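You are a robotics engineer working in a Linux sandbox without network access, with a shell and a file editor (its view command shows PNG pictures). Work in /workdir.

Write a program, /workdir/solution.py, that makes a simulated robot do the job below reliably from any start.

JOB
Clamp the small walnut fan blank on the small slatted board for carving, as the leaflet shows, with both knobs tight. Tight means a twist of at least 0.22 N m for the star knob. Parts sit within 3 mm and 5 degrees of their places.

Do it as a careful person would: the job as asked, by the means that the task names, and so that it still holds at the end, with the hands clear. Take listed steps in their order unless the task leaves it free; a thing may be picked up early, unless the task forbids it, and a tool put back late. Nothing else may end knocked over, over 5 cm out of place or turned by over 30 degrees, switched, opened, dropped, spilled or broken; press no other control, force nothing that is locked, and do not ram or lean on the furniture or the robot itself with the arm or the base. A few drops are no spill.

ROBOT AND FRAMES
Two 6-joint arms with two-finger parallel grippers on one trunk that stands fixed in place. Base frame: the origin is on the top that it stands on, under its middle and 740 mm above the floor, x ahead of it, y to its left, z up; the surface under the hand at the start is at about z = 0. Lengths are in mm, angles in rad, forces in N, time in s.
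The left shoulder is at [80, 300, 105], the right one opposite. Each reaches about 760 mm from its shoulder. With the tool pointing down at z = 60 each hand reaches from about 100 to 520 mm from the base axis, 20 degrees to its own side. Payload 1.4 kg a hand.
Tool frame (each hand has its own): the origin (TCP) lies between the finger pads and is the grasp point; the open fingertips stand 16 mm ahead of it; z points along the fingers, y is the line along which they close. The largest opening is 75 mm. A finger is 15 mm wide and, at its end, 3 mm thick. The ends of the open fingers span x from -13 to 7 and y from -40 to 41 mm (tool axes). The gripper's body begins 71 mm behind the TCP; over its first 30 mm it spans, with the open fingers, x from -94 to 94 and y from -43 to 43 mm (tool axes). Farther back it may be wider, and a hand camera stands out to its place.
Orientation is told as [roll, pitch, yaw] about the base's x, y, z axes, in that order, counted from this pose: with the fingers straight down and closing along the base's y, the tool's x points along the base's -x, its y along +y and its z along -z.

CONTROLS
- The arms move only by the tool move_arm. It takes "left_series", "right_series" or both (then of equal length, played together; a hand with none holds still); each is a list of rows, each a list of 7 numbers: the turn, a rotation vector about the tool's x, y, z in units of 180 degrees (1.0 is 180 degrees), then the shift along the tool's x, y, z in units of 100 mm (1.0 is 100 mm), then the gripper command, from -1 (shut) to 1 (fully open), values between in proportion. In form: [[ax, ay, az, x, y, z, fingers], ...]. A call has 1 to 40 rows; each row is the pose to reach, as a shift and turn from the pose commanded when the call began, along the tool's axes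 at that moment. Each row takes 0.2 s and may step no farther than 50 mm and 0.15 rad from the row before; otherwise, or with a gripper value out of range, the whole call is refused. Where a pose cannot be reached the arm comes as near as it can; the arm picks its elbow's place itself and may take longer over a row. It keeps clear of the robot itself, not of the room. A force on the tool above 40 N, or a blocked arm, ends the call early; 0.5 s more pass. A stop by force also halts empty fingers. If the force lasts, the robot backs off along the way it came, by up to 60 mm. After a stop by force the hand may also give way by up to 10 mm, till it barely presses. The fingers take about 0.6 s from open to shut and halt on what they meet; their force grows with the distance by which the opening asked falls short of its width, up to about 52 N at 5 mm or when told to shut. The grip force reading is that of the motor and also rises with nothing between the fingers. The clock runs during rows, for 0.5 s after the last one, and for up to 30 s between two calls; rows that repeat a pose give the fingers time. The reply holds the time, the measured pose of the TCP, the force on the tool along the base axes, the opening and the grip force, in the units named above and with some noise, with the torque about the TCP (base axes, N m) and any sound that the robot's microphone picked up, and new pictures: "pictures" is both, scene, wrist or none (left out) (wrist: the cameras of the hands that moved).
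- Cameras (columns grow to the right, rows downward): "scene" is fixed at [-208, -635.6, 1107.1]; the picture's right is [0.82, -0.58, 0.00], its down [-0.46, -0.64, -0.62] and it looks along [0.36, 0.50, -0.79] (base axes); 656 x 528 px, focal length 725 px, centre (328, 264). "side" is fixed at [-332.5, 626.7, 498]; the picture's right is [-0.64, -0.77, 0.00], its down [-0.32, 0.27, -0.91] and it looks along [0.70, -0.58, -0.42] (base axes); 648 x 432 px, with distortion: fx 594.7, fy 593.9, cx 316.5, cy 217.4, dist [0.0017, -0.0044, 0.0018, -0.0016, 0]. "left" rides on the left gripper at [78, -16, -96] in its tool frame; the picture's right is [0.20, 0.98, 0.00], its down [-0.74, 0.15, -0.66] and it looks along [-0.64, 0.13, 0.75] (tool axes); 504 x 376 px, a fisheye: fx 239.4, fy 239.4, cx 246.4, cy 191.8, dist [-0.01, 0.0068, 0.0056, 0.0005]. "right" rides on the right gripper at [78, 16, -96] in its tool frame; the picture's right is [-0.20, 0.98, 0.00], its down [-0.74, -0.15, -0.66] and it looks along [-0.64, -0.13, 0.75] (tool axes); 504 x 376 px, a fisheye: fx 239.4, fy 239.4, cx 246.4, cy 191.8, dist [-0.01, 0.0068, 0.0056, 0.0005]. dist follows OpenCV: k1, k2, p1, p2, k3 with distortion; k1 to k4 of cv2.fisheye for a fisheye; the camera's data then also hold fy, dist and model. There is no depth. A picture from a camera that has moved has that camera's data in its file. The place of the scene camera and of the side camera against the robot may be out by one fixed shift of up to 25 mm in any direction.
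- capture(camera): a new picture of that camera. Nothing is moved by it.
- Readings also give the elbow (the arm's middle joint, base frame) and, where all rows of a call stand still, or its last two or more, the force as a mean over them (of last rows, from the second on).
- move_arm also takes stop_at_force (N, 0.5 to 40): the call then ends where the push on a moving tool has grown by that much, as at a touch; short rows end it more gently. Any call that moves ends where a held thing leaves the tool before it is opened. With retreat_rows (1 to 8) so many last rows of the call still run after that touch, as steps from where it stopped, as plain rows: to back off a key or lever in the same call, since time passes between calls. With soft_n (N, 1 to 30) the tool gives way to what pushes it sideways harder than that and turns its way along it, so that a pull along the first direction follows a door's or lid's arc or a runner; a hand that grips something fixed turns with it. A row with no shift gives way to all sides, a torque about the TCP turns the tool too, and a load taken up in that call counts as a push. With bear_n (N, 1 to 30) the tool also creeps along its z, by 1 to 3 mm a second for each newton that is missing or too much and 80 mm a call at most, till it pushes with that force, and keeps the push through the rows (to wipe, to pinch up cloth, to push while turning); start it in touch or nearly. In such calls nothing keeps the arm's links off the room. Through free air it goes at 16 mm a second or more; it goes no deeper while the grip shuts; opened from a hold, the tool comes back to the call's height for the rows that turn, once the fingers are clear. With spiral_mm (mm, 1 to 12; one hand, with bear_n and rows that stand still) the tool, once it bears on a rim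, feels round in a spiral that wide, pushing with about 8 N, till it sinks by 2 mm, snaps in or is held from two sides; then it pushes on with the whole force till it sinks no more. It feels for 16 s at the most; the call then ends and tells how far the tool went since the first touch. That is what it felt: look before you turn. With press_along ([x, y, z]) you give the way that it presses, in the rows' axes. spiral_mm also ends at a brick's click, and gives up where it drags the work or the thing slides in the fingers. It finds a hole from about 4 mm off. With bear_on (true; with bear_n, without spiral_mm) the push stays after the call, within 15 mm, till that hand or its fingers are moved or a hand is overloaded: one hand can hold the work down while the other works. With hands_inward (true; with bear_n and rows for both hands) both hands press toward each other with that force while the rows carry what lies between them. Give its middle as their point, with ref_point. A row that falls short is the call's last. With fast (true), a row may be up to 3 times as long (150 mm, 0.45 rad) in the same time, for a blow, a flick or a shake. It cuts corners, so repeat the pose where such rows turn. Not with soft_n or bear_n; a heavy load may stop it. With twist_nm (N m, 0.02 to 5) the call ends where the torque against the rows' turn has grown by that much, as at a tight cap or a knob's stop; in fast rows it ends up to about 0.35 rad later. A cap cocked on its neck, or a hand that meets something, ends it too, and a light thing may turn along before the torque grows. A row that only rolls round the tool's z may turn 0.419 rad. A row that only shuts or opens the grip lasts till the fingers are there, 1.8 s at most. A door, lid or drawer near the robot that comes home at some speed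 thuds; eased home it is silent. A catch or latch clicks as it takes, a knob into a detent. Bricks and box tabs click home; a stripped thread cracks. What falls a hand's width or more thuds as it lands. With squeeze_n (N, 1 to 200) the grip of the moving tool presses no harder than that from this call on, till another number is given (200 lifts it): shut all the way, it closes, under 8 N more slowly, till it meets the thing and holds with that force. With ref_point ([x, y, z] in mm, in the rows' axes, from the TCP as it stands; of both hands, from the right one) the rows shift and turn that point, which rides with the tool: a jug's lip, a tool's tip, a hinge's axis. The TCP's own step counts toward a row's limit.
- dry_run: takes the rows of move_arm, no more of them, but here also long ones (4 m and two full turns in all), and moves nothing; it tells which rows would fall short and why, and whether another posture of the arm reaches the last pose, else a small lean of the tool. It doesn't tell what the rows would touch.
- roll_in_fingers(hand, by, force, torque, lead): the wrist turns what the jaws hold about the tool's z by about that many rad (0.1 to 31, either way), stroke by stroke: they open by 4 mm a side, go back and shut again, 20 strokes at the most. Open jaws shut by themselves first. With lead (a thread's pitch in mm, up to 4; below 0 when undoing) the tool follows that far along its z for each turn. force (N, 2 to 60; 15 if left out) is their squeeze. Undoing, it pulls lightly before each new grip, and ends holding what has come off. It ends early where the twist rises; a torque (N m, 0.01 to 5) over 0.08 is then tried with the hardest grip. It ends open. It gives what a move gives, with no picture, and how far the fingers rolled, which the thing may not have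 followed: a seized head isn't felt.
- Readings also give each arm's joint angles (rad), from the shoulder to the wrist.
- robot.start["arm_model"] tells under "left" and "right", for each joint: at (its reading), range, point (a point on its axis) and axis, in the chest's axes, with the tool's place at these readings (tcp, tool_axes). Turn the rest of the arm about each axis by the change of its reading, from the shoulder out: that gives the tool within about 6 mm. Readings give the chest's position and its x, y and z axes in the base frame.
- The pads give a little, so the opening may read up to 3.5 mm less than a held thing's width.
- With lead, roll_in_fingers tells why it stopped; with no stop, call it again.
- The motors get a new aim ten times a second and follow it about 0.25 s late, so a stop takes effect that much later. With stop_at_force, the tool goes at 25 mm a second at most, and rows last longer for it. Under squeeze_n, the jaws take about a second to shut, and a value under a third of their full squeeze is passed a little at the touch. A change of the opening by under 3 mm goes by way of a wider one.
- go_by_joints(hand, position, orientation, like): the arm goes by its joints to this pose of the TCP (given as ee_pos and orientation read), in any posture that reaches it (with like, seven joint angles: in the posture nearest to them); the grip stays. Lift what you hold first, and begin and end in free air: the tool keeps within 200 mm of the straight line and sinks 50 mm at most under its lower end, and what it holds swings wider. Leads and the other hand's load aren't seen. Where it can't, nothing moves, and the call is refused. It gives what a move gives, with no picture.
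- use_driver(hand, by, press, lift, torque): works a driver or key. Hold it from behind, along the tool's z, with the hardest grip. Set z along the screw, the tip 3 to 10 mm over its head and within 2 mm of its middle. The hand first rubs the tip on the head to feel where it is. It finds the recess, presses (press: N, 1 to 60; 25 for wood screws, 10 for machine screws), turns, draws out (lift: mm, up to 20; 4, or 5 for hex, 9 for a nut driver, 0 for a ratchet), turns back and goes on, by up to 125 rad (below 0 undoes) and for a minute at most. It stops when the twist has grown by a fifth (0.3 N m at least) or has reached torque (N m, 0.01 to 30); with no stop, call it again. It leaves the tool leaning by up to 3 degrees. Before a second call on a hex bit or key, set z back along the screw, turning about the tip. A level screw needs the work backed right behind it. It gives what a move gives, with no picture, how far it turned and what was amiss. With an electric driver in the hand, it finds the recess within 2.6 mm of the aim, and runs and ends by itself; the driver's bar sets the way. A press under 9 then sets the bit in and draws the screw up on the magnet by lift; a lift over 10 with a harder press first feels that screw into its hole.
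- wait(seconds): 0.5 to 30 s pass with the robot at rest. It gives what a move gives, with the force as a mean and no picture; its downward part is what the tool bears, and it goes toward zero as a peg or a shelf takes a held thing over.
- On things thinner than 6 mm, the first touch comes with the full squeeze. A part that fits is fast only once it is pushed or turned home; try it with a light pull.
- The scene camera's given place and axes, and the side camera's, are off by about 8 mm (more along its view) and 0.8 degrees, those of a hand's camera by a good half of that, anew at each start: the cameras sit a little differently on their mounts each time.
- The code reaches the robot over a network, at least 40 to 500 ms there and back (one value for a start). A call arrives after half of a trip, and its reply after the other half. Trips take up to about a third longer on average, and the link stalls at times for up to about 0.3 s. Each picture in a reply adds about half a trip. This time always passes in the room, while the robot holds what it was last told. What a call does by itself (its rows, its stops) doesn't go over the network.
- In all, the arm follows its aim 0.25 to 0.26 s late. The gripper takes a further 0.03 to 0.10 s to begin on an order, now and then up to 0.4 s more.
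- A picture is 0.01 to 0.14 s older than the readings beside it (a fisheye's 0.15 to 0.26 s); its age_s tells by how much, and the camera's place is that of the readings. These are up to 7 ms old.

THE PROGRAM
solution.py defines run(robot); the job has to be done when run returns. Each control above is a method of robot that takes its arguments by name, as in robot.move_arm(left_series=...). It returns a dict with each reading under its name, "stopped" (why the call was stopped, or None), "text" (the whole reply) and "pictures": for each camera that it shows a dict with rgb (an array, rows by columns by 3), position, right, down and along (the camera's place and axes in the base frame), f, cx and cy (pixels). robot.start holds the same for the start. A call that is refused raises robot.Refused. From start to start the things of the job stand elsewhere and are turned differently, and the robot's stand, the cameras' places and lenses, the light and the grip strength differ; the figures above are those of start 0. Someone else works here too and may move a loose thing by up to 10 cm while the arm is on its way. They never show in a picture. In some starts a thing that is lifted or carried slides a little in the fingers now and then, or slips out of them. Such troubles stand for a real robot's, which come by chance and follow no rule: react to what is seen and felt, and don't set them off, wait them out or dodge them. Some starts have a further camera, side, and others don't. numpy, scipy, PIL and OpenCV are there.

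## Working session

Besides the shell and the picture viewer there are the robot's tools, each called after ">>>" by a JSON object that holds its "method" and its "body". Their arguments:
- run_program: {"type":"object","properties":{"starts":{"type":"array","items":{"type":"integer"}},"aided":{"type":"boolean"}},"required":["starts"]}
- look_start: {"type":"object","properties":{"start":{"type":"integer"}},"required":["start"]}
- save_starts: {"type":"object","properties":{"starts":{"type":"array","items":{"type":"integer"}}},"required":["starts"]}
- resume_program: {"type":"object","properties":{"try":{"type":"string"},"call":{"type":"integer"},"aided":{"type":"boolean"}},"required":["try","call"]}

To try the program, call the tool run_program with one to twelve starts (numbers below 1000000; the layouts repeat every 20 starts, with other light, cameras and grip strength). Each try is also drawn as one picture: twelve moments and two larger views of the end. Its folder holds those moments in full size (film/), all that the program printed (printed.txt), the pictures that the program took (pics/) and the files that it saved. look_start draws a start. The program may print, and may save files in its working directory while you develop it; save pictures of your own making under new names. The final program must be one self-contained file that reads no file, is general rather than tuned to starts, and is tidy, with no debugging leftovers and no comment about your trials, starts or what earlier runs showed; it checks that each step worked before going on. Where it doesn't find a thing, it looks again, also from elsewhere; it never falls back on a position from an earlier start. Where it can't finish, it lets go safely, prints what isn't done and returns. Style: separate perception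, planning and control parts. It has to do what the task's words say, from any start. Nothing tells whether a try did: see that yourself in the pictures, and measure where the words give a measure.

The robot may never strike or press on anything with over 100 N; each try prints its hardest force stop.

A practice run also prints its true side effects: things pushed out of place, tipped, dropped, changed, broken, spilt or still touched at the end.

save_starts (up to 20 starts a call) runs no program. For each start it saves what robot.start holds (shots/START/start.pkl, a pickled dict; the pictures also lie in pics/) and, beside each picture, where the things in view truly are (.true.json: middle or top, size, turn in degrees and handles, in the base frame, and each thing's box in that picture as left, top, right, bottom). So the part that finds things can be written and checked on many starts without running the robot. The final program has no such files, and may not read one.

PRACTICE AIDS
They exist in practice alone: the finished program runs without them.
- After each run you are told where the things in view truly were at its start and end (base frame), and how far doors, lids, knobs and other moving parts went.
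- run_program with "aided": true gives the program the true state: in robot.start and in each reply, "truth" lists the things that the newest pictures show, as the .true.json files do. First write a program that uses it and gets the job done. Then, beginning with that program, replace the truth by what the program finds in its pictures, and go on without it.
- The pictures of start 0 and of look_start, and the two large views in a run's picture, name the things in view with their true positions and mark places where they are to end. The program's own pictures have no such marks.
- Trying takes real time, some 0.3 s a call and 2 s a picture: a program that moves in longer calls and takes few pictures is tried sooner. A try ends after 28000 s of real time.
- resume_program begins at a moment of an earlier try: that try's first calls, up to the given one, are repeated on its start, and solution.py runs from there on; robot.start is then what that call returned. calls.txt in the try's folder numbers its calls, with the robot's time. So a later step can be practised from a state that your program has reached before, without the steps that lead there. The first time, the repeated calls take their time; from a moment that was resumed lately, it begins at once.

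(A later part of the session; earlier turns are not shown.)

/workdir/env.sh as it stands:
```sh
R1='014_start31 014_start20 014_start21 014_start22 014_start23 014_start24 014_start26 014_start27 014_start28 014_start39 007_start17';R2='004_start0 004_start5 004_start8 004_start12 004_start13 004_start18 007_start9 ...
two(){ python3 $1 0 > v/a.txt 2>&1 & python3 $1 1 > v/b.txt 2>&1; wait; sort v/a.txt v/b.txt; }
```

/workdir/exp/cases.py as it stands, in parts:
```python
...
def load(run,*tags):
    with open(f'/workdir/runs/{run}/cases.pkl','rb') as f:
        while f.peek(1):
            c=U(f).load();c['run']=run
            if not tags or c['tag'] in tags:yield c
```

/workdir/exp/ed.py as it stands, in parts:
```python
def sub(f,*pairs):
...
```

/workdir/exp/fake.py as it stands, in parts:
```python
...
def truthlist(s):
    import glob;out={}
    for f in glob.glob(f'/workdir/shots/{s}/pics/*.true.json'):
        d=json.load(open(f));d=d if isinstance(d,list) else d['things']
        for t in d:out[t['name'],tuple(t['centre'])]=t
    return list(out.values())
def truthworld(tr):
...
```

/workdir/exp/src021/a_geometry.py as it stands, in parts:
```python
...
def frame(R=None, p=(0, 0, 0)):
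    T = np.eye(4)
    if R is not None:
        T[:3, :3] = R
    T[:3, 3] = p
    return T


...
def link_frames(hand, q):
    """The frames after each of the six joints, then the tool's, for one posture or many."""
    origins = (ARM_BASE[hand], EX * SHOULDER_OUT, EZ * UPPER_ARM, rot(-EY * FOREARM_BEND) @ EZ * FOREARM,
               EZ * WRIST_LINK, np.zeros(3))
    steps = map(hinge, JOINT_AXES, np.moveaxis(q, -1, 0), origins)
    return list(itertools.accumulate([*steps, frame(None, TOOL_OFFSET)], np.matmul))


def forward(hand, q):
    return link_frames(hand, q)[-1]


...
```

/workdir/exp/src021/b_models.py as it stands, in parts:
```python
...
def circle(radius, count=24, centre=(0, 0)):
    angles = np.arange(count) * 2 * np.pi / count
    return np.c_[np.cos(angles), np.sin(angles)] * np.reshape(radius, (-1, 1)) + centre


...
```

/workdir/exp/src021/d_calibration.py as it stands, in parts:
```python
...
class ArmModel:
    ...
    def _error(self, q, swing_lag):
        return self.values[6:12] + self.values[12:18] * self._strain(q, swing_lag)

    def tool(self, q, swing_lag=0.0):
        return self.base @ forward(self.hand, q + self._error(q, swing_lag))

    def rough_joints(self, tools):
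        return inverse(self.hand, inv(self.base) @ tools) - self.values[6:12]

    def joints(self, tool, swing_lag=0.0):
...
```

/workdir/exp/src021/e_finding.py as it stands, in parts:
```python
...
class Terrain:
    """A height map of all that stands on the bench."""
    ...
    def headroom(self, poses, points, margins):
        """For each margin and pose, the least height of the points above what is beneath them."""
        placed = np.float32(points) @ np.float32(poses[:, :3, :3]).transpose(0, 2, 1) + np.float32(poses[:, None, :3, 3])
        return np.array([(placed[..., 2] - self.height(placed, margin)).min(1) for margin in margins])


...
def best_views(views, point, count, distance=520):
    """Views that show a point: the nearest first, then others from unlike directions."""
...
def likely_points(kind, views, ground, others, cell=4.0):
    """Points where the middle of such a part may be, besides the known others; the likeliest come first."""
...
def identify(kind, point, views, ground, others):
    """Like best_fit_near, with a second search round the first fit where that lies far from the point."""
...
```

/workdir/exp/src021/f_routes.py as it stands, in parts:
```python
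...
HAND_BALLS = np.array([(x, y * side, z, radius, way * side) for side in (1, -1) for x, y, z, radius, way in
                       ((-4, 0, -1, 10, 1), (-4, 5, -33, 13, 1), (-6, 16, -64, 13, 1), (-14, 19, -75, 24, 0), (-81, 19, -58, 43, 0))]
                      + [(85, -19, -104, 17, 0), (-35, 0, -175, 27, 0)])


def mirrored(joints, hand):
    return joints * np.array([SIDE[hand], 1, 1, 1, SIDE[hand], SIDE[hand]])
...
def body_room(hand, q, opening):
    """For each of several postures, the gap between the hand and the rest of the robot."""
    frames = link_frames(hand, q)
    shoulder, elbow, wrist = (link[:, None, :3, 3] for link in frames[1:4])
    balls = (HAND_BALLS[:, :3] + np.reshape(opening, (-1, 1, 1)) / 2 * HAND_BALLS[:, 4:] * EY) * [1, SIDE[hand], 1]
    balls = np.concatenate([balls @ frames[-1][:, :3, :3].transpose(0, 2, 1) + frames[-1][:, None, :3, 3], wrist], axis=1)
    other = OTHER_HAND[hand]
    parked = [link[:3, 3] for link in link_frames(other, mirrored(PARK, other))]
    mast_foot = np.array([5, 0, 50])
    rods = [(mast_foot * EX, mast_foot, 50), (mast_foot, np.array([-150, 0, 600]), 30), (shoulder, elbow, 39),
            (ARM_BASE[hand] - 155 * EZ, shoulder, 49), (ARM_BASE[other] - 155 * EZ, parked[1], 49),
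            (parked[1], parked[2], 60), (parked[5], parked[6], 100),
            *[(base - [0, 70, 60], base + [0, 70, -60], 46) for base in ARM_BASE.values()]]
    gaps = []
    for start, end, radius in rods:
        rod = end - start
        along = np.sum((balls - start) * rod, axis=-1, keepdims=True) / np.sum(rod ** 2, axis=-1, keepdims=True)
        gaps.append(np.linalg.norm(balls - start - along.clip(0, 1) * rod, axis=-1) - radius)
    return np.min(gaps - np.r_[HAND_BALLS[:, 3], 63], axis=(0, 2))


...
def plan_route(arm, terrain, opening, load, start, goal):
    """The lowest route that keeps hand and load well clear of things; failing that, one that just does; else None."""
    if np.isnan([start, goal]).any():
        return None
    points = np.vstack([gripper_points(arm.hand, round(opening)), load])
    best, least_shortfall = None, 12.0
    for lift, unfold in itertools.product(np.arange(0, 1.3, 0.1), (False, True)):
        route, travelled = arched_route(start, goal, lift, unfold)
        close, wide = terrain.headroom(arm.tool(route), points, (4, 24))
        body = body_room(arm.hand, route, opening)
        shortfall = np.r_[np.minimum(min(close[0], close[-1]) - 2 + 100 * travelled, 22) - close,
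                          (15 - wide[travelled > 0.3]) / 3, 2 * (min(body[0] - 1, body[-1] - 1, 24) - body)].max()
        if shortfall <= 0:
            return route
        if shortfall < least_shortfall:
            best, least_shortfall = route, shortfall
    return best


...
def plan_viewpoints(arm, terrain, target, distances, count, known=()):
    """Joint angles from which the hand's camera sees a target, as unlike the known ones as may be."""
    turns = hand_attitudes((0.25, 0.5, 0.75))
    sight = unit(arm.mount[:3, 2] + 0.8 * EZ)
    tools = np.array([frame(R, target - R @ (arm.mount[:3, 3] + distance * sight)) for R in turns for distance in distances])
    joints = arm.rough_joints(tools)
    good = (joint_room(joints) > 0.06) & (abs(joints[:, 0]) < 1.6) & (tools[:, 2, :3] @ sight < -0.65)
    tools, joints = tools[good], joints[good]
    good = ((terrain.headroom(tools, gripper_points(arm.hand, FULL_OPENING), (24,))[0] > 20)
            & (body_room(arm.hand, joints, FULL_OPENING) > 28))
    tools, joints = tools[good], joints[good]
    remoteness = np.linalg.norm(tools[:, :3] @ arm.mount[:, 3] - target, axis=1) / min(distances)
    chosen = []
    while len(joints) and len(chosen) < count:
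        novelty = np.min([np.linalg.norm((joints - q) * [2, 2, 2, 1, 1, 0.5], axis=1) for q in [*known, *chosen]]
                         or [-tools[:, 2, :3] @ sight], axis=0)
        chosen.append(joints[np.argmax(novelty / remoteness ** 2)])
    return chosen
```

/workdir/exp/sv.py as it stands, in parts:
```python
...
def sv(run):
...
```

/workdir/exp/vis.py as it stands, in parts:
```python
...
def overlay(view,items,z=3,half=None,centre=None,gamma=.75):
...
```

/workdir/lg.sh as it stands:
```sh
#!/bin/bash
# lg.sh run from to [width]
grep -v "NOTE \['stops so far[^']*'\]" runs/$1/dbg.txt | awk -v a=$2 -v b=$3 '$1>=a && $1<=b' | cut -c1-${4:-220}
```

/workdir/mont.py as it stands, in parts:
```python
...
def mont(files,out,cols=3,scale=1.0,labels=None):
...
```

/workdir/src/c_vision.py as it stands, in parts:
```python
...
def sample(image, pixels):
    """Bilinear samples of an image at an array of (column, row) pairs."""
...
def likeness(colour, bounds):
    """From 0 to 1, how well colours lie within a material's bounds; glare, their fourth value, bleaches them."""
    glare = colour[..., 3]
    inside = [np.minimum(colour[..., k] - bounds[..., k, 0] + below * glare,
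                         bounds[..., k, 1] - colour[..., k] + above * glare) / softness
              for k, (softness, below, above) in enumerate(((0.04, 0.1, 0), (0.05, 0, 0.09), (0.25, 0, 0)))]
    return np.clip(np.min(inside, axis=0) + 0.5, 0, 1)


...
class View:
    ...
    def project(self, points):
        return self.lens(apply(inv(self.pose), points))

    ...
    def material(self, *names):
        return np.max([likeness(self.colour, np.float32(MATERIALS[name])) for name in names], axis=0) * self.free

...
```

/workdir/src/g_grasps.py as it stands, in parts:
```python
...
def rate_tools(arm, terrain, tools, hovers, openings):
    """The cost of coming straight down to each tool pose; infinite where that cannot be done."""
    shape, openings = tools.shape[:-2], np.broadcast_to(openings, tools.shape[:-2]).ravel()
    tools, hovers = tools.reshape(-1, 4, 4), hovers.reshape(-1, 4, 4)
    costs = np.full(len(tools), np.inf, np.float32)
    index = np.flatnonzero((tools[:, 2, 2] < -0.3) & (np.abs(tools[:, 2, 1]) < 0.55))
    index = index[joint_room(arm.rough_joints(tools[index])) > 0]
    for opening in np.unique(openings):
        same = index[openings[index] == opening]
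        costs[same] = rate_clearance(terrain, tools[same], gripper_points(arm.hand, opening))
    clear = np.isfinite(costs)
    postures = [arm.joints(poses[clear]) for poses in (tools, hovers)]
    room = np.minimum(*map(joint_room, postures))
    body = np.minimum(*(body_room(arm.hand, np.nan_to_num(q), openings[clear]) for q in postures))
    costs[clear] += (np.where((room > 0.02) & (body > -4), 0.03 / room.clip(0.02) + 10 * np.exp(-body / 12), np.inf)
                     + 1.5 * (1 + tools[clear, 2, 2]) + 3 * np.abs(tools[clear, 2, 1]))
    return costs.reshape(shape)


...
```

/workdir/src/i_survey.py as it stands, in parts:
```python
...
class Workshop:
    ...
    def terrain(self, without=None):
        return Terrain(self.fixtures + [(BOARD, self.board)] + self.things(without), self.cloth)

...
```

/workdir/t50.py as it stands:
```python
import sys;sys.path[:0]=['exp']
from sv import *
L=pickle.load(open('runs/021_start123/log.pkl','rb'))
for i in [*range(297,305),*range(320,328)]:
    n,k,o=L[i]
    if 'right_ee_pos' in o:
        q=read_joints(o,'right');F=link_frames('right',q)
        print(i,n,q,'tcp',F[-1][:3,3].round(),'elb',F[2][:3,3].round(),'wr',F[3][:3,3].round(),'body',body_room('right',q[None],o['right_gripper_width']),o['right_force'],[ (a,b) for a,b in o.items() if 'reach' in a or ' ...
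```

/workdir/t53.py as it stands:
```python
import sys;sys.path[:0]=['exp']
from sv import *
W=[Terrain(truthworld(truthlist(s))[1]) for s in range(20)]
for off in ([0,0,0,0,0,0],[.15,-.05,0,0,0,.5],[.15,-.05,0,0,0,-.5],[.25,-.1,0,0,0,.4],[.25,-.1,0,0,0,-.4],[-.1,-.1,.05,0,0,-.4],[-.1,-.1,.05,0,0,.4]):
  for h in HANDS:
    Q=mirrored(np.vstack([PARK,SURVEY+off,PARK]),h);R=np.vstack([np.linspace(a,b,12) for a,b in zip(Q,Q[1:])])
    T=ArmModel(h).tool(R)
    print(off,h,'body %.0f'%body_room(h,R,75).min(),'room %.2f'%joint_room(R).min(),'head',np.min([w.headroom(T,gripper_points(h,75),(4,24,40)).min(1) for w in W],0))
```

```bash
cd /workdir && ./lg.sh 021_start112 140 345 230 | grep -v " steer\| travel" | head -70;  ./lg.sh 021_start120 225 345 230 | grep -v " steer\| travel\|inplace" | head -30
```

```text
140 t259   sight fan blank 1 q0.84/88 moved [-0.3 -0.3 1.0] [387.2 482.4 19.8] T0 y-89 err[-0.8 1.4 -0.2] T0 y-90
145 t264   sight fan blank 2 q0.84/160 moved [-0.1 0.2 0.4] [387.1 482.7 20.3] T0 y-89 err[-0.9 1.7 0.3] T0 y-90
146 t266   gripped F[-0.6 -0.8 0.8] w58.3
150 t273   inhand q0.64/62 [0.3 -0.9 -0.3 0.4 0.2 1.2] [382.7 310.4 44.3] T0 y179 err[-2.3 1.4 0.3] T0 y180 
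169 t303   finds fan blank [380.8 310.1 11.7] e0.54 [380.5 310.0 10.8] T0
169 t303 FOUND fan blank [380.5 310.0 10.8] T0 y179 err[-1.5 1.0 -0.2] T0 y-180
169 t303    inplace False [-57.8 -146.9 -27.0] [0.0 -0.0 3.7]
169 t303 PLAN bench dog left goal 0 cost3.3 g [-7.8 0.0 36.5] [0.9 0.0 -0.5] w 24 46.0 from [315.4 527.5 20.0] T90 y80 to [379.3 123.7 28.0] T0 y26
172 t310   sight bench dog 1 q0.76/47 moved [-1.2 1.6 -0.1] [314.2 529.1 19.9] T90 y135 err[-1.8 2.1 -1.1] T90 y-125
177 t315   sight bench dog 2 q0.76/93 moved [0.1 0.3 0.2] [314.3 529.4 20.1] T91 y143 err[-1.7 2.4 -0.9] T90 y-125
178 t317   gripped F[0.0 -0.5 0.5] w22.1
182 t325    anchor True [-0.0 0.4 -0.1]
182 t325   inhand q0.67/34 [0.0 0.3 -0.3 -0.3 -0.3 0.6] [379.1 124.2 64.1] T0 y25 err[0.1 1.2 0.1] T1 y11 
185 t328    anchor True [-0.1 0.4 -0.2]
185 t328   inhand q0.73/37 [-0.2 0.6 -0.1 -0.1 -0.2 -0.0] [380.0 123.1 62.3] T0 y26 err[1.0 2.1 0.3] T1 y11 
185 t328   SPIRAL [379.3 123.7 9.0]
189 t333     at [1.5 0.8 6.3] F[0.5 -0.7 1.4] w22.1
190 t335     at [3.1 0.7 0.4] F[-1.0 0.0 4.2] w22.1
190 t335   home True
195 t340    anchor True [-0.4 0.2 -0.2]
195 t340   check bench dog 1 q0.47/29 moved [-1.9 -0.8 -0.7] [379.5 123.9 28.2] T1 y26 err[-0.5 0.9 0.2] T0 y11
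195 t340    inplace True [-0.2 -0.2 0.2] [-1.5 -0.1 -149.8]
196 t342 PLAN fan blank left goal 0 cost3.1 g [64.9 31.7 20.8] [0.0 0.0 -1.0] w 58 75.0 from [380.5 310.0 10.8] T0 y179 to [312.6 167.4 37.8] T0 y176
199 t348   sight fan blank 1 q0.55/45 moved [0.2 -1.2 -0.4] [380.7 308.7 10.4] T0 y178 err[-1.3 -0.3 -0.6] T0 y-180
204 t353   sight fan blank 2 q0.47/68 moved [0.6 -0.3 -0.1] [381.3 308.4 10.4] T0 y178 err[-0.7 -0.6 -0.6] T0 y-180
204 t353 MISHAP the fan blank is not where it was
219 t380   finds fan blank [380.7 308.7 10.4] e0.53 [380.3 310.1 10.8] T0
219 t380 FOUND fan blank [380.3 310.1 10.8] T0 y179 err[-1.7 1.1 -0.2] T0 y-180
219 t380    inplace False [-57.6 -147.0 -27.0] [-0.0 -0.0 3.7]
219 t380 PLAN fan blank left goal 0 cost5.3 g [-59.9 40.3 20.8] [0.0 0.0 -1.0] w 58 75.0 from [380.3 310.1 10.8] T0 y179 to [312.6 167.4 37.8] T0 y176
223 t390   sight fan blank 1 q0.67/71 moved [1.0 0.1 -0.1] [381.4 310.1 10.8] T0 y-179 err[-0.6 1.1 -0.2] T0 y-180
228 t395   sight fan blank 2 q0.64/136 moved [-0.1 -0.1 0.3] [381.2 310.0 11.1] T0 y-179 err[-0.8 1.0 0.1] T0 y-180
229 t397   gripped F[0.7 -0.3 0.3] w58.3
233 t403    anchor True [0.8 0.3 -0.5]
233 t403   inhand q0.58/61 [-1.1 -0.8 -1.2 0.5 0.2 1.8] [316.0 172.2 72.5] T0 y174 err[-1.0 1.2 0.5] T1 y174 
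236 t406    anchor True [0.6 0.2 -0.6]
236 t406   inhand q0.63/66 [-1.2 -0.9 -1.2 0.5 0.2 1.8] [315.3 170.2 68.9] T0 y176 err[-0.7 1.2 -0.1] T1 y176 
236 t406   SPIRAL [316.2 219.3 27.0]
243 t416     at [-1.7 -0.9 0.4] F[1.3 0.2 3.9] w58.3
243 t416     at [-1.7 -0.9 0.4] F[1.3 0.2 3.9] w58.3
243 t416     at [-1.7 -0.9 0.4] F[1.3 0.2 3.9] w58.3
243 t416     at [-1.7 -0.9 0.4] F[1.3 0.2 3.9] w58.3
243 t416     at [-1.7 -0.9 0.4] F[1.3 0.2 3.9] w58.3
243 t416     at [-1.7 -0.9 0.4] F[1.3 0.2 3.9] w58.3
243 t416     at [-1.7 -0.9 0.4] F[1.3 0.2 3.9] w58.3
246 t419    anchor True [-0.1 0.8 -0.1]
246 t419   inhand q0.63/66 [-1.2 -0.7 -1.1 0.3 0.1 1.8] [309.4 167.2 38.7] T0 y175 err[-1.6 1.2 -0.3] T1 y176 
253 t427    anchor True [-0.4 -0.3 -0.4]
253 t427   inhand q0.62/64 [-1.0 -0.9 -1.5 0.4 0.2 1.9] [310.5 167.5 39.6] T0 y176 err[-1.5 0.5 0.6] T0 y176 
260 t435    anchor True [-0.5 -0.3 -0.4]
260 t435   inhand q0.63/66 [-1.1 -0.8 -1.4 0.4 0.1 1.9] [311.1 167.3 40.8] T0 y176 err[-0.9 0.3 -0.2] T0 y176 
264 t441     at [-1.5 0.1 2.7] F[-0.8 -0.6 1.0] w58.3
264 t441   home True
269 t446    anchor True [0.5 -0.4 -0.5]
269 t446   check fan blank 1 q0.72/75 moved [-1.7 0.7 -1.9] [309.6 168.2 38.9] T0 y176 err[-1.4 1.2 0.9] T0 y176
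269 t446    inplace False [3.1 -0.5 1.0] [0.1 -0.2 0.2]
272 t451    anchor True [-0.8 -0.6 -0.6]
275 t458    anchor True [1.0 0.4 -0.0]
278 t465    anchor True [-0.6 0.6 -0.1]
278 t465   check fan blank 3 q0.73/203 moved [-2.1 0.5 -2.4] [309.2 168.0 38.3] T0 y175 err[-1.8 1.0 0.3] T0 y176
278 t465    inplace False [3.5 -0.3 0.5] [0.2 0.1 -0.1]
278 t465 MISHAP the fan blank does not sit in its place
292 t495   finds fan blank [311.3 167.5 40.7] e0.54 [309.2 167.7 37.8] T0
292 t495 FOUND fan blank [309.2 167.7 37.8] T0 y175 err[-1.8 0.7 -0.1] T0 y176
292 t495    inplace False [3.4 -0.1 0.0] [-0.0 -0.0 -0.3]
292 t495 PLAN fan blank left goal 0 cost1.8 g [29.3 65.9 20.8] [0.0 0.0 -1.0] w 58 75.0 from [309.2 167.7 37.8] T0 y175 to [312.6 167.4 37.8] T0 y176
295 t502   sight fan blank 1 q0.83/62 moved [0.1 0.3 0.5] [309.3 168.0 38.3] T0 y175 err[-1.7 1.0 0.3] T0 y176
300 t508   sight fan blank 2 q0.84/110 moved [0.3 0.2 0.3] [309.7 168.2 38.6] T0 y175 err[-1.3 1.2 0.6] T0 y176
301 t509   gripped F[-0.1 0.5 1.3] w58.0
305 t514    anchor True [-0.2 -0.8 0.1]
226 t343     at [-0.4 -0.4 6.5] F[-1.1 -1.3 0.6] w21.6
227 t345     at [1.0 2.3 1.2] F[-0.6 -2.1 6.4] w21.6
227 t345   home True
232 t350    anchor True [-0.2 -0.7 -0.8]
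232 t350   check clamp 1 q0.56/45 moved [0.4 -0.6 -0.3] [327.5 -76.4 45.3] T0 y88 err[-0.5 0.6 1.3] T0 y90
232 t350 PLAN clamp right goal None cost21.4 g [-1.1 -10.8 28.0] [-0.8 0.6 0.0] w 12 34.0 from [400.3 -305.9 18.8] T90 y155 to [190.0 -140.0 40.7] T89 y29
235 t366   sight clamp 1 q0.80/56 moved [1.6 -0.8 1.1] [401.9 -306.6 19.9] T90 y155 err[1.9 -1.6 -0.1] T90 y156
240 t371   sight clamp 2 q0.47/56 moved [0.0 0.0 0.5] [402.0 -306.6 20.4] T90 y155 err[2.0 -0.6 0.4] T90 y155
240 t371 MISHAP the clamp is not where it was
255 t399   finds clamp [401.9 -306.6 19.9] e0.61 [400.6 -305.6 18.8] T90
255 t399 FOUND clamp [400.6 -305.6 18.8] T90 y155 err[0.6 0.4 -1.2] T90 y155
255 t399 PLAN clamp right goal None cost24.4 g [-1.1 -10.8 28.0] [-0.8 0.6 0.0] w 12 34.0 from [400.6 -305.6 18.8] T90 y155 to [190.0 -140.0 40.7] T89 y29
258 t419   sight clamp 1 q0.77/54 moved [1.6 -1.0 1.2] [402.2 -306.5 19.9] T90 y155 err[2.2 -0.5 -0.1] T90 y155
263 t424   sight clamp 2 q0.47/56 moved [0.0 -0.0 0.5] [402.2 -306.6 20.4] T90 y155 err[2.2 -0.6 0.4] T90 y155
264 t425   gripped F[-1.5 -0.1 -0.2] w11.4
268 t433   inhand q0.61/29 [-1.3 -0.2 0.2 -0.4 0.5 -0.4] [191.3 -142.4 74.1] T90 y-157 err[0.3 -0.4 -0.9] T90 y-49 
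289 t470   finds clamp [189.0 -139.9 40.0] e0.45 [188.8 -139.9 40.7] T90
289 t470 FOUND clamp [188.8 -139.9 40.7] T90 y17 err[-0.2 0.1 -0.3] T90 y-150
289 t470 PLAN clamp right goal None cost10.8 g [4.0 0.0 28.0] [-1.0 0.0 -0.0] w 22 44.0 from [188.8 -139.9 40.7] T90 y17 to [200.0 -210.0 40.7] T89 y-59
292 t484   sight clamp 1 q0.66/55 moved [0.4 -0.3 0.0] [189.3 -140.2 40.7] T89 y106 err[0.3 -0.2 -0.3] T90 y-150
297 t490   sight clamp 2 q0.59/89 moved [0.8 -0.7 -0.2] [190.0 -141.0 40.6] T89 y77 err[1.0 -1.0 -0.4] T90 y-150
298 t491   gripped F[-1.2 -1.1 0.1] w21.3
302 t497   inhand q0.87/50 [0.0 -0.1 -1.5 -0.2 -0.7 -0.4] [199.6 -208.2 78.6] T90 y145 err[-0.4 -0.2 0.6] T91 y123 
321 t531   finds clamp [199.4 -209.6 41.9] e0.52 [198.9 -210.3 40.7] T90
321 t531 FOUND clamp [198.9 -210.3 40.7] T90 y-94 err[-0.1 -0.3 -0.3] T90 y121
321 t531 PLAN clamp right goal 0 cost3.5 g [-6.1 0.0 33.8] [-0.8 0.0 -0.6] w 22 44.0 from [198.9 -210.3 40.7] T90 y-94 to [327.0 138.5 43.8] T0 y-90
325 t543   sight clamp 1 q0.67/41 moved [1.9 -0.5 -0.2] [200.7 -210.8 40.5] T90 y88 err[1.7 -0.8 -0.5] T90 y121
330 t549   sight clamp 2 q0.67/78 moved [-0.8 1.1 0.3] [200.0 -209.7 40.8] T89 y4 err[1.0 0.3 -0.2] T90 y121
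331 t550   gripped F[0.6 -0.4 0.6] w21.3
335 t558    anchor True [1.1 0.0 1.2]
```

```bash
cd /workdir && . ./env.sh; PYTHONPATH=exp python3 - <<'E'
from ed import sub
sub('src/d_calibration.py','''    def tool(self, q, swing_lag=0.0):
        return self.base @ forward(self.hand, q + self._error(q, swing_lag))
''','''    def tool(self, q, swing_lag=0.0):
        return self.base @ forward(self.hand, q + self._error(q, swing_lag))

    def wrist(self, q):
        return self.base @ link_frames(self.hand, q + self.values[6:12])[3]
''')
sub('src/f_routes.py','''                      + [(85, -19, -104, 17, 0), (-35, 0, -175, 27, 0)])
''','''                      + [(85, -19, -104, 17, 0), (-35, 0, -175, 27, 0)])
# Points on the motor that stands out ahead of the wrist, in the wrist's frame.
WRIST_MOTOR = np.array([(x, y, z) for x in (-96, -36) for y, z in circle(29, 12, (0, WRIST_LINK))])
''','''    balls = np.concatenate([balls @ frames[-1][:, :3, :3].transpose(0, 2, 1) + frames[-1][:, None, :3, 3], wrist], axis=1)
''','''    balls = balls @ frames[-1][:, :3, :3].transpose(0, 2, 1) + frames[-1][:, None, :3, 3]
    balls = np.concatenate([balls, wrist, frames[3][:, None, :3] @ [*WRIST_MOTOR.mean(0), 1]], axis=1)
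''','''    return np.min(gaps - np.r_[HAND_BALLS[:, 3], 63], axis=(0, 2))
''','''    return np.min(gaps - np.r_[HAND_BALLS[:, 3], 63, 62], axis=(0, 2))


def arm_room(arm, terrain, q, opening):
    """Like body_room, but no more than the wrist's gap to what stands on the bench."""
    return np.minimum(body_room(arm.hand, q, opening), terrain.headroom(arm.wrist(q), WRIST_MOTOR, (24,))[0] - 12)
''','''body = body_room(arm.hand, route, opening)''','''body = arm_room(arm, terrain, route, opening)''','''(body_room(arm.hand, joints, FULL_OPENING) > 28)''','''(arm_room(arm, terrain, joints, FULL_OPENING) > 28)''')
sub('src/g_grasps.py','''body_room(arm.hand, np.nan_to_num(q)''','''arm_room(arm, terrain, np.nan_to_num(q)''')
E
python3 t50.py | cut -c1-150; python3 t53.py | grep left | head -5
```

```text
297 move_arm [ 1.61 -0.09  2.25  1.07  0.73 -1.5 ] tcp [195. -79. 114.] elb [  60. -304.  368.] wr [ 51. -67. 282.] body [-8.11] [0.2, -1.8, -0.8] []
298 wait [ 1.61 -0.09  2.25  1.06  0.73 -1.5 ] tcp [195. -79. 114.] elb [  60. -305.  368.] wr [ 51. -68. 282.] body [-8.07] [-0.1, -1.0, -0.4] []
300 move_arm [ 1.61  0.01  2.38  0.81  0.72 -1.5 ] tcp [194. -74.  61.] elb [  59. -278.  369.] wr [ 51. -67. 231.] body [-21.57] [0.1, -1.0, -0.2] [(
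301 move_arm [ 1.6   0.05  2.4   0.73  0.71 -1.5 ] tcp [196. -72.  46.] elb [  59. -266.  369.] wr [ 54. -65. 217.] body [-22.57] [2.5, -1.5, 3.4] [('
302 move_arm [ 1.59  0.07  2.42  0.69  0.71 -1.5 ] tcp [197. -72.  39.] elb [  59. -261.  368.] wr [ 55. -65. 210.] body [-22.62] [4.0, -3.0, 3.3] [('
303 move_arm [ 1.61 -0.04  2.26  1.04  0.71 -1.51] tcp [194. -77.  99.] elb [  60. -291.  369.] wr [ 52. -59. 269.] body [-11.7] [-0.3, 1.1, -1.9] [('
304 move_arm [ 1.63 -0.05  2.19  1.18  0.71 -1.5 ] tcp [189. -79. 119.] elb [  60. -292.  369.] wr [ 46. -54. 287.] body [-14.36] [1.7, -2.8, -1.8] []
320 wait [ 1.61 -0.08  2.24  1.06  0.72 -1.49] tcp [194. -77. 113.] elb [  60. -302.  368.] wr [ 51. -65. 282.] body [-7.83] [0.1, 0.2, 0.5] []
322 move_arm [ 1.6   0.03  2.36  0.82  0.72 -1.49] tcp [195. -73.  60.] elb [  59. -271.  369.] wr [ 52. -61. 229.] body [-21.36] [0.3, 0.3, 1.4] []
323 move_arm [ 1.6   0.07  2.39  0.74  0.72 -1.48] tcp [196. -71.  45.] elb [  59. -261.  368.] wr [ 54. -61. 215.] body [-22.65] [1.1, -0.8, 1.9] [('
324 move_arm [ 1.59  0.09  2.4   0.72  0.72 -1.47] tcp [197. -72.  41.] elb [  59. -257.  368.] wr [ 55. -60. 211.] body [-22.69] [4.4, -0.6, 4.5] [('
325 move_arm [ 1.59  0.09  2.4   0.72  0.72 -1.47] tcp [197. -72.  41.] elb [  59. -257.  368.] wr [ 55. -60. 211.] body [-22.69] [3.9, 0.0, 4.1] [('r
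326 move_arm [ 1.61 -0.03  2.24  1.06  0.72 -1.46] tcp [193. -77. 101.] elb [  60. -288.  369.] wr [ 50. -56. 270.] body [-13.42] [0.4, -0.6, -0.6] [(
327 move_arm [ 1.63 -0.04  2.19  1.19  0.72 -1.47] tcp [189. -81. 119.] elb [  59. -291.  369.] wr [ 45. -53. 286.] body [-15.01] [1.7, -3.1, -1.3] []
[0, 0, 0, 0, 0, 0] left body 35 room 0.03 head [96.42 79.38 79.11]
[0.15, -0.05, 0, 0, 0, 0.5] left body 50 room 0.03 head [108.1   91.02  84.96]
[0.15, -0.05, 0, 0, 0, -0.5] left body 77 room 0.03 head [87.35 87.23 86.98]
[0.25, -0.1, 0, 0, 0, 0.4] left body 42 room 0.03 head [104.9   97.82  92.87]
[0.25, -0.1, 0, 0, 0, -0.4] left body 70 room 0.03 head [94.3  93.8  93.68]
```

```bash
cd /workdir && sed -i 's/63, 62\]/63, 58]/' src/f_routes.py; cat v/a.txt v/b.txt
```

```text
004_start13 miss bench dog[209. 126.  19.]0.32
004_start5 miss bench dog[214.  48.  19.]0.00
012_start5 miss bench dog[171. 218.  12.]0.00
014_start24 miss bench dog[223.   3.  19.]0.36
014_start31 miss bench dog[199. 356.  19.]0.35
017_start50 miss bench dog[196.  77.  19.]0.35
014_start39 miss bench dog[191. -93.  19.]0.35
016_start48 miss bench dog[196. 254.  19.]0.33
017_start53 miss star knob[196. -21.  13.]0.00
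```

```bash
cd /workdir && cat v/new54.txt; echo; cat v/a.txt v/b.txt
```

```text
004_start13 miss bench dog[209. 126.  19.]0.32
004_start5 miss bench dog[214.  48.  19.]0.00
012_start5 miss bench dog[171. 218.  12.]0.00
014_start24 miss bench dog[223.   3.  19.]0.36
014_start31 miss bench dog[199. 356.  19.]0.35
014_start39 miss bench dog[191. -93.  19.]0.35
016_start48 miss bench dog[196. 254.  19.]0.33
017_start50 miss bench dog[196.  77.  19.]0.35
017_start53 miss star knob[196. -21.  13.]0.00
018_start59 miss bench dog[191. -93.  19.]0.36
019_start102 miss bench dog[202. 482.  19.]0.26
021_start102 miss bench dog[202. 482.  19.]0.26
021_start113 miss bench dog[252. 355.  19.]0.00

004_start13 miss bench dog[209. 126.  19.]0.32
004_start5 miss bench dog[214.  48.  19.]0.00
012_start5 miss bench dog[171. 218.  12.]0.00
014_start24 miss bench dog[223.   3.  19.]0.35
014_start31 miss bench dog[199. 356.  19.]0.36
014_start39 miss bench dog[191. -93.  19.]0.35
017_start53 miss star knob[196. -21.  13.]0.00
018_start59 miss bench dog[191. -93.  19.]0.35
```

```bash
cd /workdir && . ./env.sh; grep -E "finds star|FOUND star|SURVEY" runs/017_start53/dbg.txt | cut -c1-220 | head -5; grep -E "finds bench|FOUND bench|SURVEY" runs/021_start113/dbg.txt | cut -c1-260 | head -6; cat > t50.py <<'E'
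import sys;sys.path[:0]=['exp']
from sv import *
ims=[]
for r,p in (('017_start53',(196,-21,13)),('021_start113',(252,355,19)),('004_start5',(214,48,19)),('016_start48',(196,254,19))):
    st,S=sv(r)
    for v in best_views(S,np.array(p),6):ims.append(overlay(v,[],3,45,v.project(np.array(p,float))))
    ims+=[ims[0]*0]*(-len(ims)%6)
mont(ims,'v/m.png',6)
E
python3 t50.py
```

```text
83 t129   finds star knob False e0.58 [228.3 -272.5 13.1] T0 e0.46 [195.7 -22.1 13.1] T0
83 t129 SURVEY [345.6 29.4] -88.6 4 ['[398.6 320.7 18.8]', '[252.1 356.1 19.0]', '[209.1 126.7 19.0]', '[218.1 213.9 19.0]', '[289.8 -293.5 24.8]', '[354.0 -272.3 24.8]', '[228.3 -272.5 13.1]', '[195.7 -22.1 13.1]']
83 t132   finds bench dog False e0.50 [218.0 214.2 19.0] T0 e0.49 [208.8 127.1 19.0] T0 e0.33 [345.5 441.4 12.0] T90 e0.33 [324.4 -363.9 12.0] T90
83 t132 SURVEY [345.3 29.9] -88.6 4 ['[398.6 320.7 18.8]', '[218.0 214.2 19.0]', '[208.8 127.1 19.0]', False, '[289.7 -293.7 24.9]', '[353.9 -272.2 24.9]', '[227.7 -272.6 13.1]', '[195.4 -21.4 13.1]']
127 t212   finds bench dog False e0.40 [252.1 355.8 19.0] T0 e0.33 [275.7 437.8 15.3] T57 e0.33 [297.7 436.1 17.6] T116 e0.33 [231.6 160.9 17.4] T46
140 t245   finds bench dog [252.1 355.8 19.0] e0.41 [252.8 355.9 19.0] T0 e0.29 [310.0 438.9 16.0] T102
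140 t245 FOUND bench dog [252.8 355.9 19.0] T0 y0 err[0.8 0.9 0.0] T0 y-178
```

View /workdir/v/m.png

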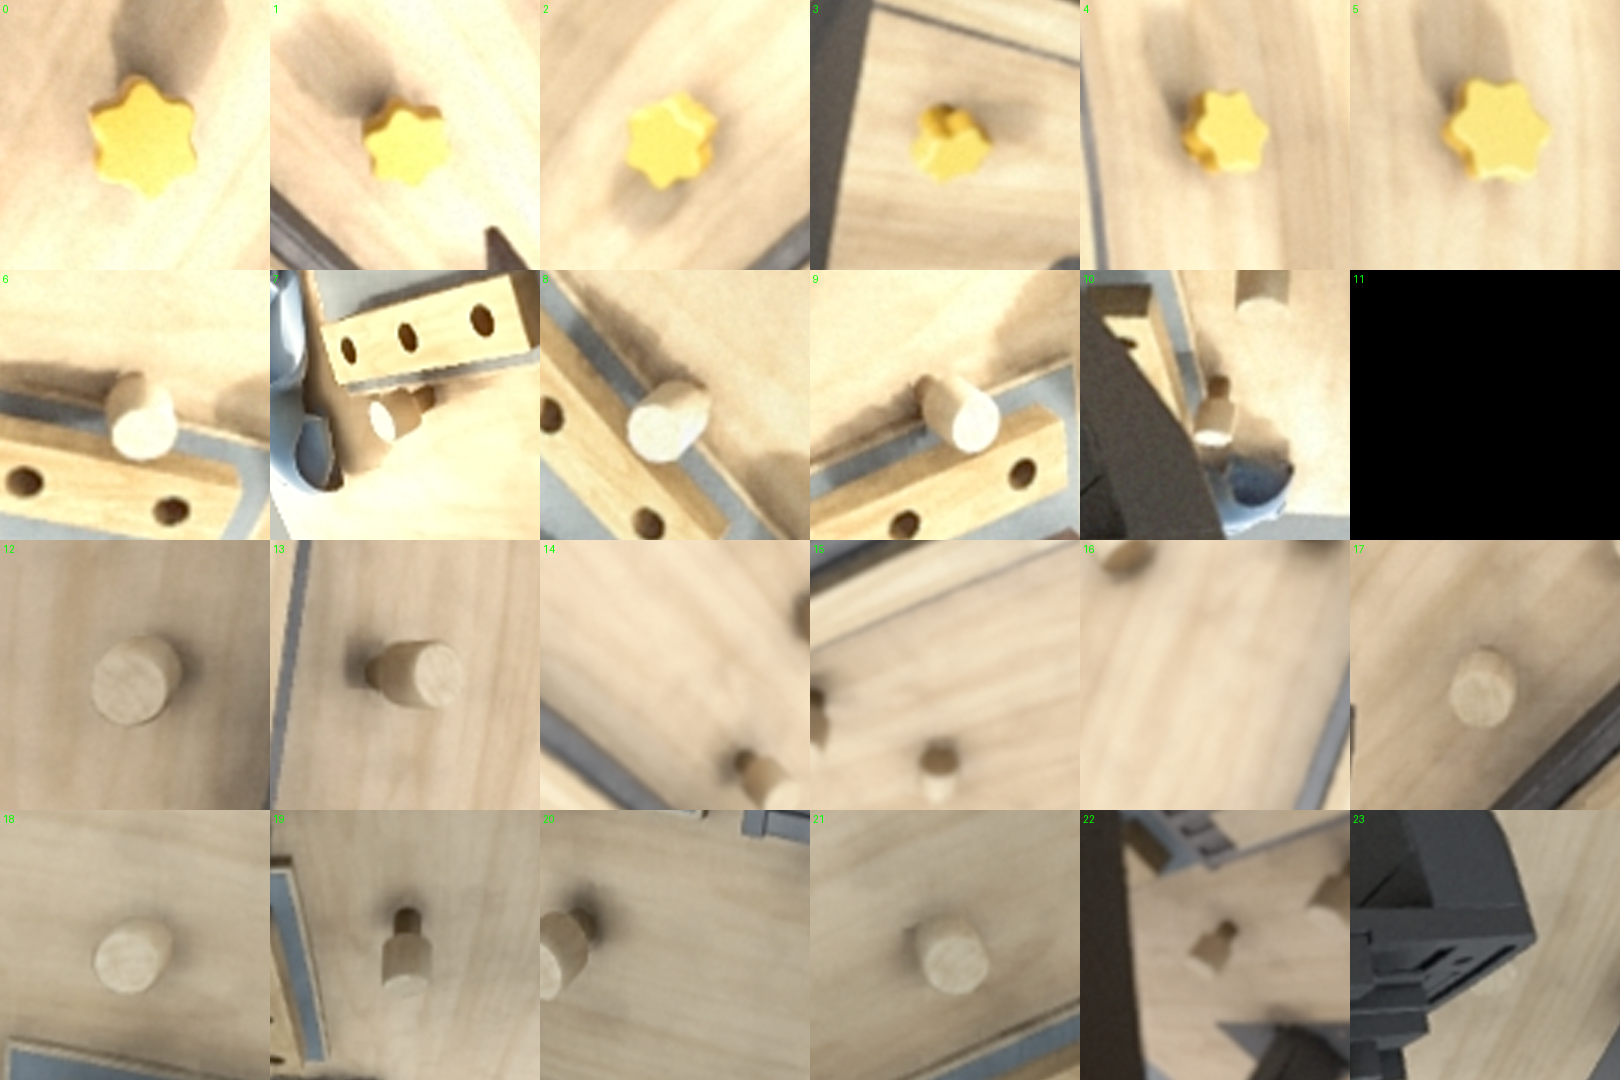

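```bash
cd /workdir && . ./env.sh; cat > t50.py <<'E'
import sys;sys.path[:0]=['exp']
from sv import *
for r,p,k in (('017_start53',(196,-21,24),KNOB),('021_start113',(252,355,38),DOG),('021_start102',(202,482,38),DOG)):
    st,S=sv(r);p=np.array(p,float);print(r,S[0].bench,S[7].bench)
    for v in best_views(S,p,4):
        x=v.project(p);print(v.hand,sample(v.image,x),sample(v.colour,x),sample(v.material(k.material),x))
    B,fix,parts=truthworld(truthlist(int(r.split('start')[1])%20));g=Terrain(fix)
    print([q.round().tolist() for q in likely_points(k,S,g,[])[:8]]);f=identify(k,p,S,g,[]);print(f.quality,f.evidence)
E
python3 t50.py
```

```text
017_start53 [ 0.13 -0.26  5.29] [ 0.17 -0.28  5.2 ]
right [254.05 240.64  99.54] [-0.13 -0.58  0.29  1.  ] 0.0
right [254.8  253.38 119.36] [-0.17 -0.47  0.35  1.  ] 0.0
left [254.11 240.32  97.14] [-0.1  -0.61  0.21  1.  ] 0.0
left [252.3  222.4   90.67] [-0.02 -0.6   0.13  1.  ] 1.0
[[228.0, -272.0, 16.0], [580.0, 428.0, 16.0], [624.0, 492.0, 30.0], [572.0, 500.0, 30.0], [596.0, 464.0, 44.0], [608.0, 404.0, 30.0], [600.0, 520.0, 16.0], [648.0, 420.0, 16.0]]
0.5796361140767585 0.42734076092994866
021_start113 [ 0.15 -0.3   5.29] [ 0.19 -0.37  5.11]
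left [254.42 254.19 223.27] [-0.17  0.19  0.27  1.  ] 0.40841803
left [246.25 248.57 215.5 ] [-0.16  0.17  0.25  0.85] 0.65914655
right [254.59 254.43 231.59] [-0.18  0.26  0.45  1.  ] 0.0
left [254.31 253.86 236.76] [-0.16  0.25  0.27  1.  ] 0.0
[[208.0, 128.0, 30.0], [216.0, 216.0, 30.0], [320.0, -364.0, 16.0], [360.0, -364.0, 16.0], [352.0, 440.0, 16.0], [276.0, 436.0, 16.0], [304.0, 436.0, 16.0], [376.0, 440.0, 16.0]]
0.4204089239830801 0.3029762636526108
021_start102 [ 0.12 -0.23  5.15] [ 0.14 -0.24  5.04]
left [181.79 165.19 131.81] [-0.03  0.03 -0.02  0.  ] 1.0
left [195.72 178.14 145.88] [-0.03  0.04  0.05  0.  ] 1.0
left [241.57 225.32 183.76] [-0.05  0.03  0.28  0.65] 1.0
[[272.0, 536.0, 44.0], [204.0, 476.0, 16.0], [208.0, 376.0, 30.0], [192.0, 456.0, 44.0], [368.0, -164.0, 44.0], [296.0, 500.0, 44.0], [276.0, 356.0, 44.0], [316.0, -264.0, 16.0]]
0.47136110386879554 0.25593098327062574
```

```bash
cd /workdir && . ./env.sh; while [ ! -f /tmp/bash_jobs.1000/237d3e709fd9/rc ]; do sleep 5; done; cat v/old54.txt; sed -i 's/((0.04, 0.1, 0), (0.05, 0, 0.09), (0.25, 0, 0))/((0.04, 0.25, 0), (0.05, 0, 0.15), (0.25, 0, 0))/' src/c_vision.py; grep -n "0.25, 0), (0.05" src/c_vision.py; cat > t56.py <<'E'
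import pickle,sys,numpy as np
np.set_printoptions(precision=3,suppress=True,linewidth=170)
for tag in sys.argv[1:]:
    D={**pickle.load(open(f'v/s54_{tag}0.pkl','rb')),**pickle.load(open(f'v/s54_{tag}1.pkl','rb'))};print(tag,len(D))
    for k in ('n','sup','cloth','fan blank','clamp','star knob','bench dog'):
        x=np.hstack([d[k] for d in D.values() if k in d]);print('  ',k,np.percentile(x,[0,2,5,10,25,50,100]))
E
python3 t56.py old new
```

```text
004_start13 miss bench dog[209. 126.  19.]0.32
004_start5 miss bench dog[214.  48.  19.]0.00
012_start5 miss bench dog[171. 218.  12.]0.00
014_start24 miss bench dog[223.   3.  19.]0.35
014_start31 miss bench dog[199. 356.  19.]0.36
014_start39 miss bench dog[191. -93.  19.]0.35
017_start53 miss star knob[196. -21.  13.]0.00
018_start59 miss bench dog[191. -93.  19.]0.35
019_start102 miss bench dog[202. 482.  19.]0.24
021_start102 miss bench dog[202. 482.  19.]0.27
021_start111 NO BOARD
021_start113 miss bench dog[252. 355.  19.]0.00
27:              for k, (softness, below, above) in enumerate(((0.04, 0.25, 0), (0.05, 0, 0.15), (0.25, 0, 0)))]
old 62
   n [ 6. 14. 14. 15. 15. 15. 16.]
   sup [1375.779 3685.972 3819.951 3946.761 4130.365 4275.663 4762.361]
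   cloth [ 830.   871.6  883.   911.  1021.  1062.  1155. ]
   fan blank [0.529 0.54  0.545 0.562 0.634 0.688 0.73 ]
   clamp [0.543 0.55  0.554 0.575 0.597 0.621 0.694]
   star knob [0.    0.468 0.496 0.524 0.581 0.608 0.664]
   bench dog [0.    0.257 0.363 0.398 0.438 0.474 0.579]
new 62
   n [ 6.   13.22 14.   15.   15.   15.   16.  ]
   sup [1349.688 2950.55  3829.131 3943.534 4130.444 4276.811 4739.492]
   cloth [ 860.    871.66  879.4   912.4  1016.25 1057.5  1153.  ]
   fan blank [0.531 0.544 0.559 0.591 0.635 0.687 0.729]
   clamp [0.527 0.539 0.558 0.572 0.598 0.624 0.692]
   star knob [0.    0.465 0.5   0.544 0.58  0.608 0.665]
   bench dog [0.    0.256 0.353 0.394 0.431 0.468 0.562]
```

```bash
cd /workdir && . ./env.sh; (python3 t17.py 1 0 1 2 3 4 5 6 7 8 9 > v/p1.txt 2>&1 & python3 t17.py 2 10 11 12 13 14 15 16 17 18 19 > v/p2.txt 2>&1; wait); cat v/p1.txt v/p2.txt
```

```text
0 doL0.9 doL1.1 doL1.3 blL1.8 clR1.1 clR22.7!out> clR12.2!out> clR4.9!in knR0.6(r240) knR3.3(l240) 41s
1 doL0.9 doL0.9 doL1.3 blL8.2> blL2.4 clR0.8 clL0.9 knL1.0(l240) knR7.2> knL0.5(l240) 24s
2 doL0.9 doL0.9 doL1.0 blL1.8 clR0.6 clL2.1 knL0.5(l240) knR1.9(l180) 14s
3 doR0.9 doL1.0 doL1.7 blL4.4 clR0.9 clR23.5> clR17.8> clR8.4!in knR0.5(r240) knR4.3(l240) 57s
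4 doR0.9 doL1.0 doL1.6 blL2.2 clR1.1 clR6.4> clL0.8 knR0.5(r240) knR1.8(l240) 28s
5 doL0.9 doR0.9 doR14.8> doL7.3> doL1.0 blL1.9 clR1.4 clR6.1> clL0.7 knR0.5(r240) knR17.0> knL7.5> knL0.5(l240) 88s
6 doL0.9 doL0.9 doL0.9 blL1.8 clR1.5 clR2.9 knR0.5(l240) knR2.8(r120) 13s
7 doR0.9 doR1.0 doL1.6 blR3.5 clR0.6 clR1.4 knR0.5(r240) knR0.6(r180) 15s
8 doL0.9 doL1.1 doL11.7> doR5.4 blL7.3> blR2.0 clR0.8 clR5.5> clL0.6 knR0.5(r240) knR2.9(l240) 47s
9 doR0.9 doL0.9 doL1.1 blL2.1 clR0.9 clR3.7 knR0.5(r240) knR2.2(l240) 14s
10 doR0.9 doL1.0 doL1.4 blL2.2 clR0.7 clR1.6 knR0.7(r240) knR3.1(l180) 17s
11 doL0.9 doL1.0 doL13.1> doL7.0> doL1.0 blL1.8 clR0.6 clL0.7 knR0.6(l180) knL0.6(l240) 52s
12 doL0.9 doL1.0 doL21.5> doR3.7 blL1.7 clL1.1 clR5.8> clL1.2 knL2.0(l180) knR3.9(l240) 40s
13 doL0.9 doL1.0 doL1.6 blL1.8 clR1.5 clR5.9> clL1.1 knR0.5(r240) knR3.2(l240) 24s
14 doL0.9 doL1.1 doL1.8 blL1.8 clR0.6 clR1.4 knR0.6(r240) knR3.1(l240) 12s
15 doL0.9 doL1.0 doL1.1 blL1.8 clR1.5 clL2.5 knR0.5(r240) knL0.5(l240) 14s
16 doL1.0 doL1.5 doL2.8 blL1.8 clL1.4 clR5.8> clL1.2 knR0.5(r240) knR6.7> knL0.6(l240) 40s
17 doL0.9 doL1.0 doL1.0 blL1.8 clR0.6 clR6.8> clL1.0 knR1.0(r240) knR2.9(l240) 25s
18 doL0.9 doL1.0 doL1.8 blL1.8 clR0.7 clR3.4 knR0.5(l240) knR2.8(l120) 12s
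19 doR0.9 doL1.0 doL15.5> doR7.8> doR0.9 blL2.2 clR0.9 clR5.4> clL0.7 knR0.5(r240) knR2.4(l180) 62s
```

>>> {"method": "save_starts", "body": {"starts": [300,301,302,303,304,305,306,307,308,309,310,311,312,313,314,315,316,317,318,319]}}

```text
shots/300: start.pkl, pics/000_scene.true.json, pics/000_right.true.json, pics/000_left.true.json, pics/000_side.true.json
shots/301: start.pkl, pics/000_scene.true.json, pics/000_right.true.json, pics/000_left.true.json, pics/000_side.true.json
shots/302: start.pkl, pics/000_scene.true.json, pics/000_right.true.json, pics/000_left.true.json, pics/000_side.true.json
shots/303: start.pkl, pics/000_scene.true.json, pics/000_right.true.json, pics/000_left.true.json, pics/000_side.true.json
shots/304: start.pkl, pics/000_scene.true.json, pics/000_right.true.json, pics/000_left.true.json, pics/000_side.true.json
shots/305: start.pkl, pics/000_scene.true.json, pics/000_right.true.json, pics/000_left.true.json, pics/000_side.true.json
shots/306: start.pkl, pics/000_scene.true.json, pics/000_right.true.json, pics/000_left.true.json, pics/000_side.true.json
shots/307: start.pkl, pics/000_scene.true.json, pics/000_right.true.json, pics/000_left.true.json, pics/000_side.true.json
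shots/308: start.pkl, pics/000_scene.true.json, pics/000_right.true.json, pics/000_left.true.json, pics/000_side.true.json
shots/309: start.pkl, pics/000_scene.true.json, pics/000_right.true.json, pics/000_left.true.json, pics/000_side.true.json
shots/310: start.pkl, pics/000_scene.true.json, pics/000_right.true.json, pics/000_left.true.json, pics/000_side.true.json
shots/311: start.pkl, pics/000_scene.true.json, pics/000_right.true.json, pics/000_left.true.json, pics/000_side.true.json
shots/312: start.pkl, pics/000_scene.true.json, pics/000_right.true.json, pics/000_left.true.json, pics/000_side.true.json
shots/313: start.pkl, pics/000_scene.true.json, pics/000_right.true.json, pics/000_left.true.json, pics/000_side.true.json
shots/314: start.pkl, pics/000_scene.true.json, pics/000_right.true.json, pics/000_left.true.json, pics/000_side.true.json
shots/315: start.pkl, pics/000_scene.true.json, pics/000_right.true.json, pics/000_left.true.json, pics/000_side.true.json
shots/316: start.pkl, pics/000_scene.true.json, pics/000_right.true.json, pics/000_left.true.json, pics/000_side.true.json
shots/317: start.pkl, pics/000_scene.true.json, pics/000_right.true.json, pics/000_left.true.json, pics/000_side.true.json
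shots/318: start.pkl, pics/000_scene.true.json, pics/000_right.true.json, pics/000_left.true.json, pics/000_side.true.json
shots/319: start.pkl, pics/000_scene.true.json, pics/000_right.true.json, pics/000_left.true.json, pics/000_side.true.json
```

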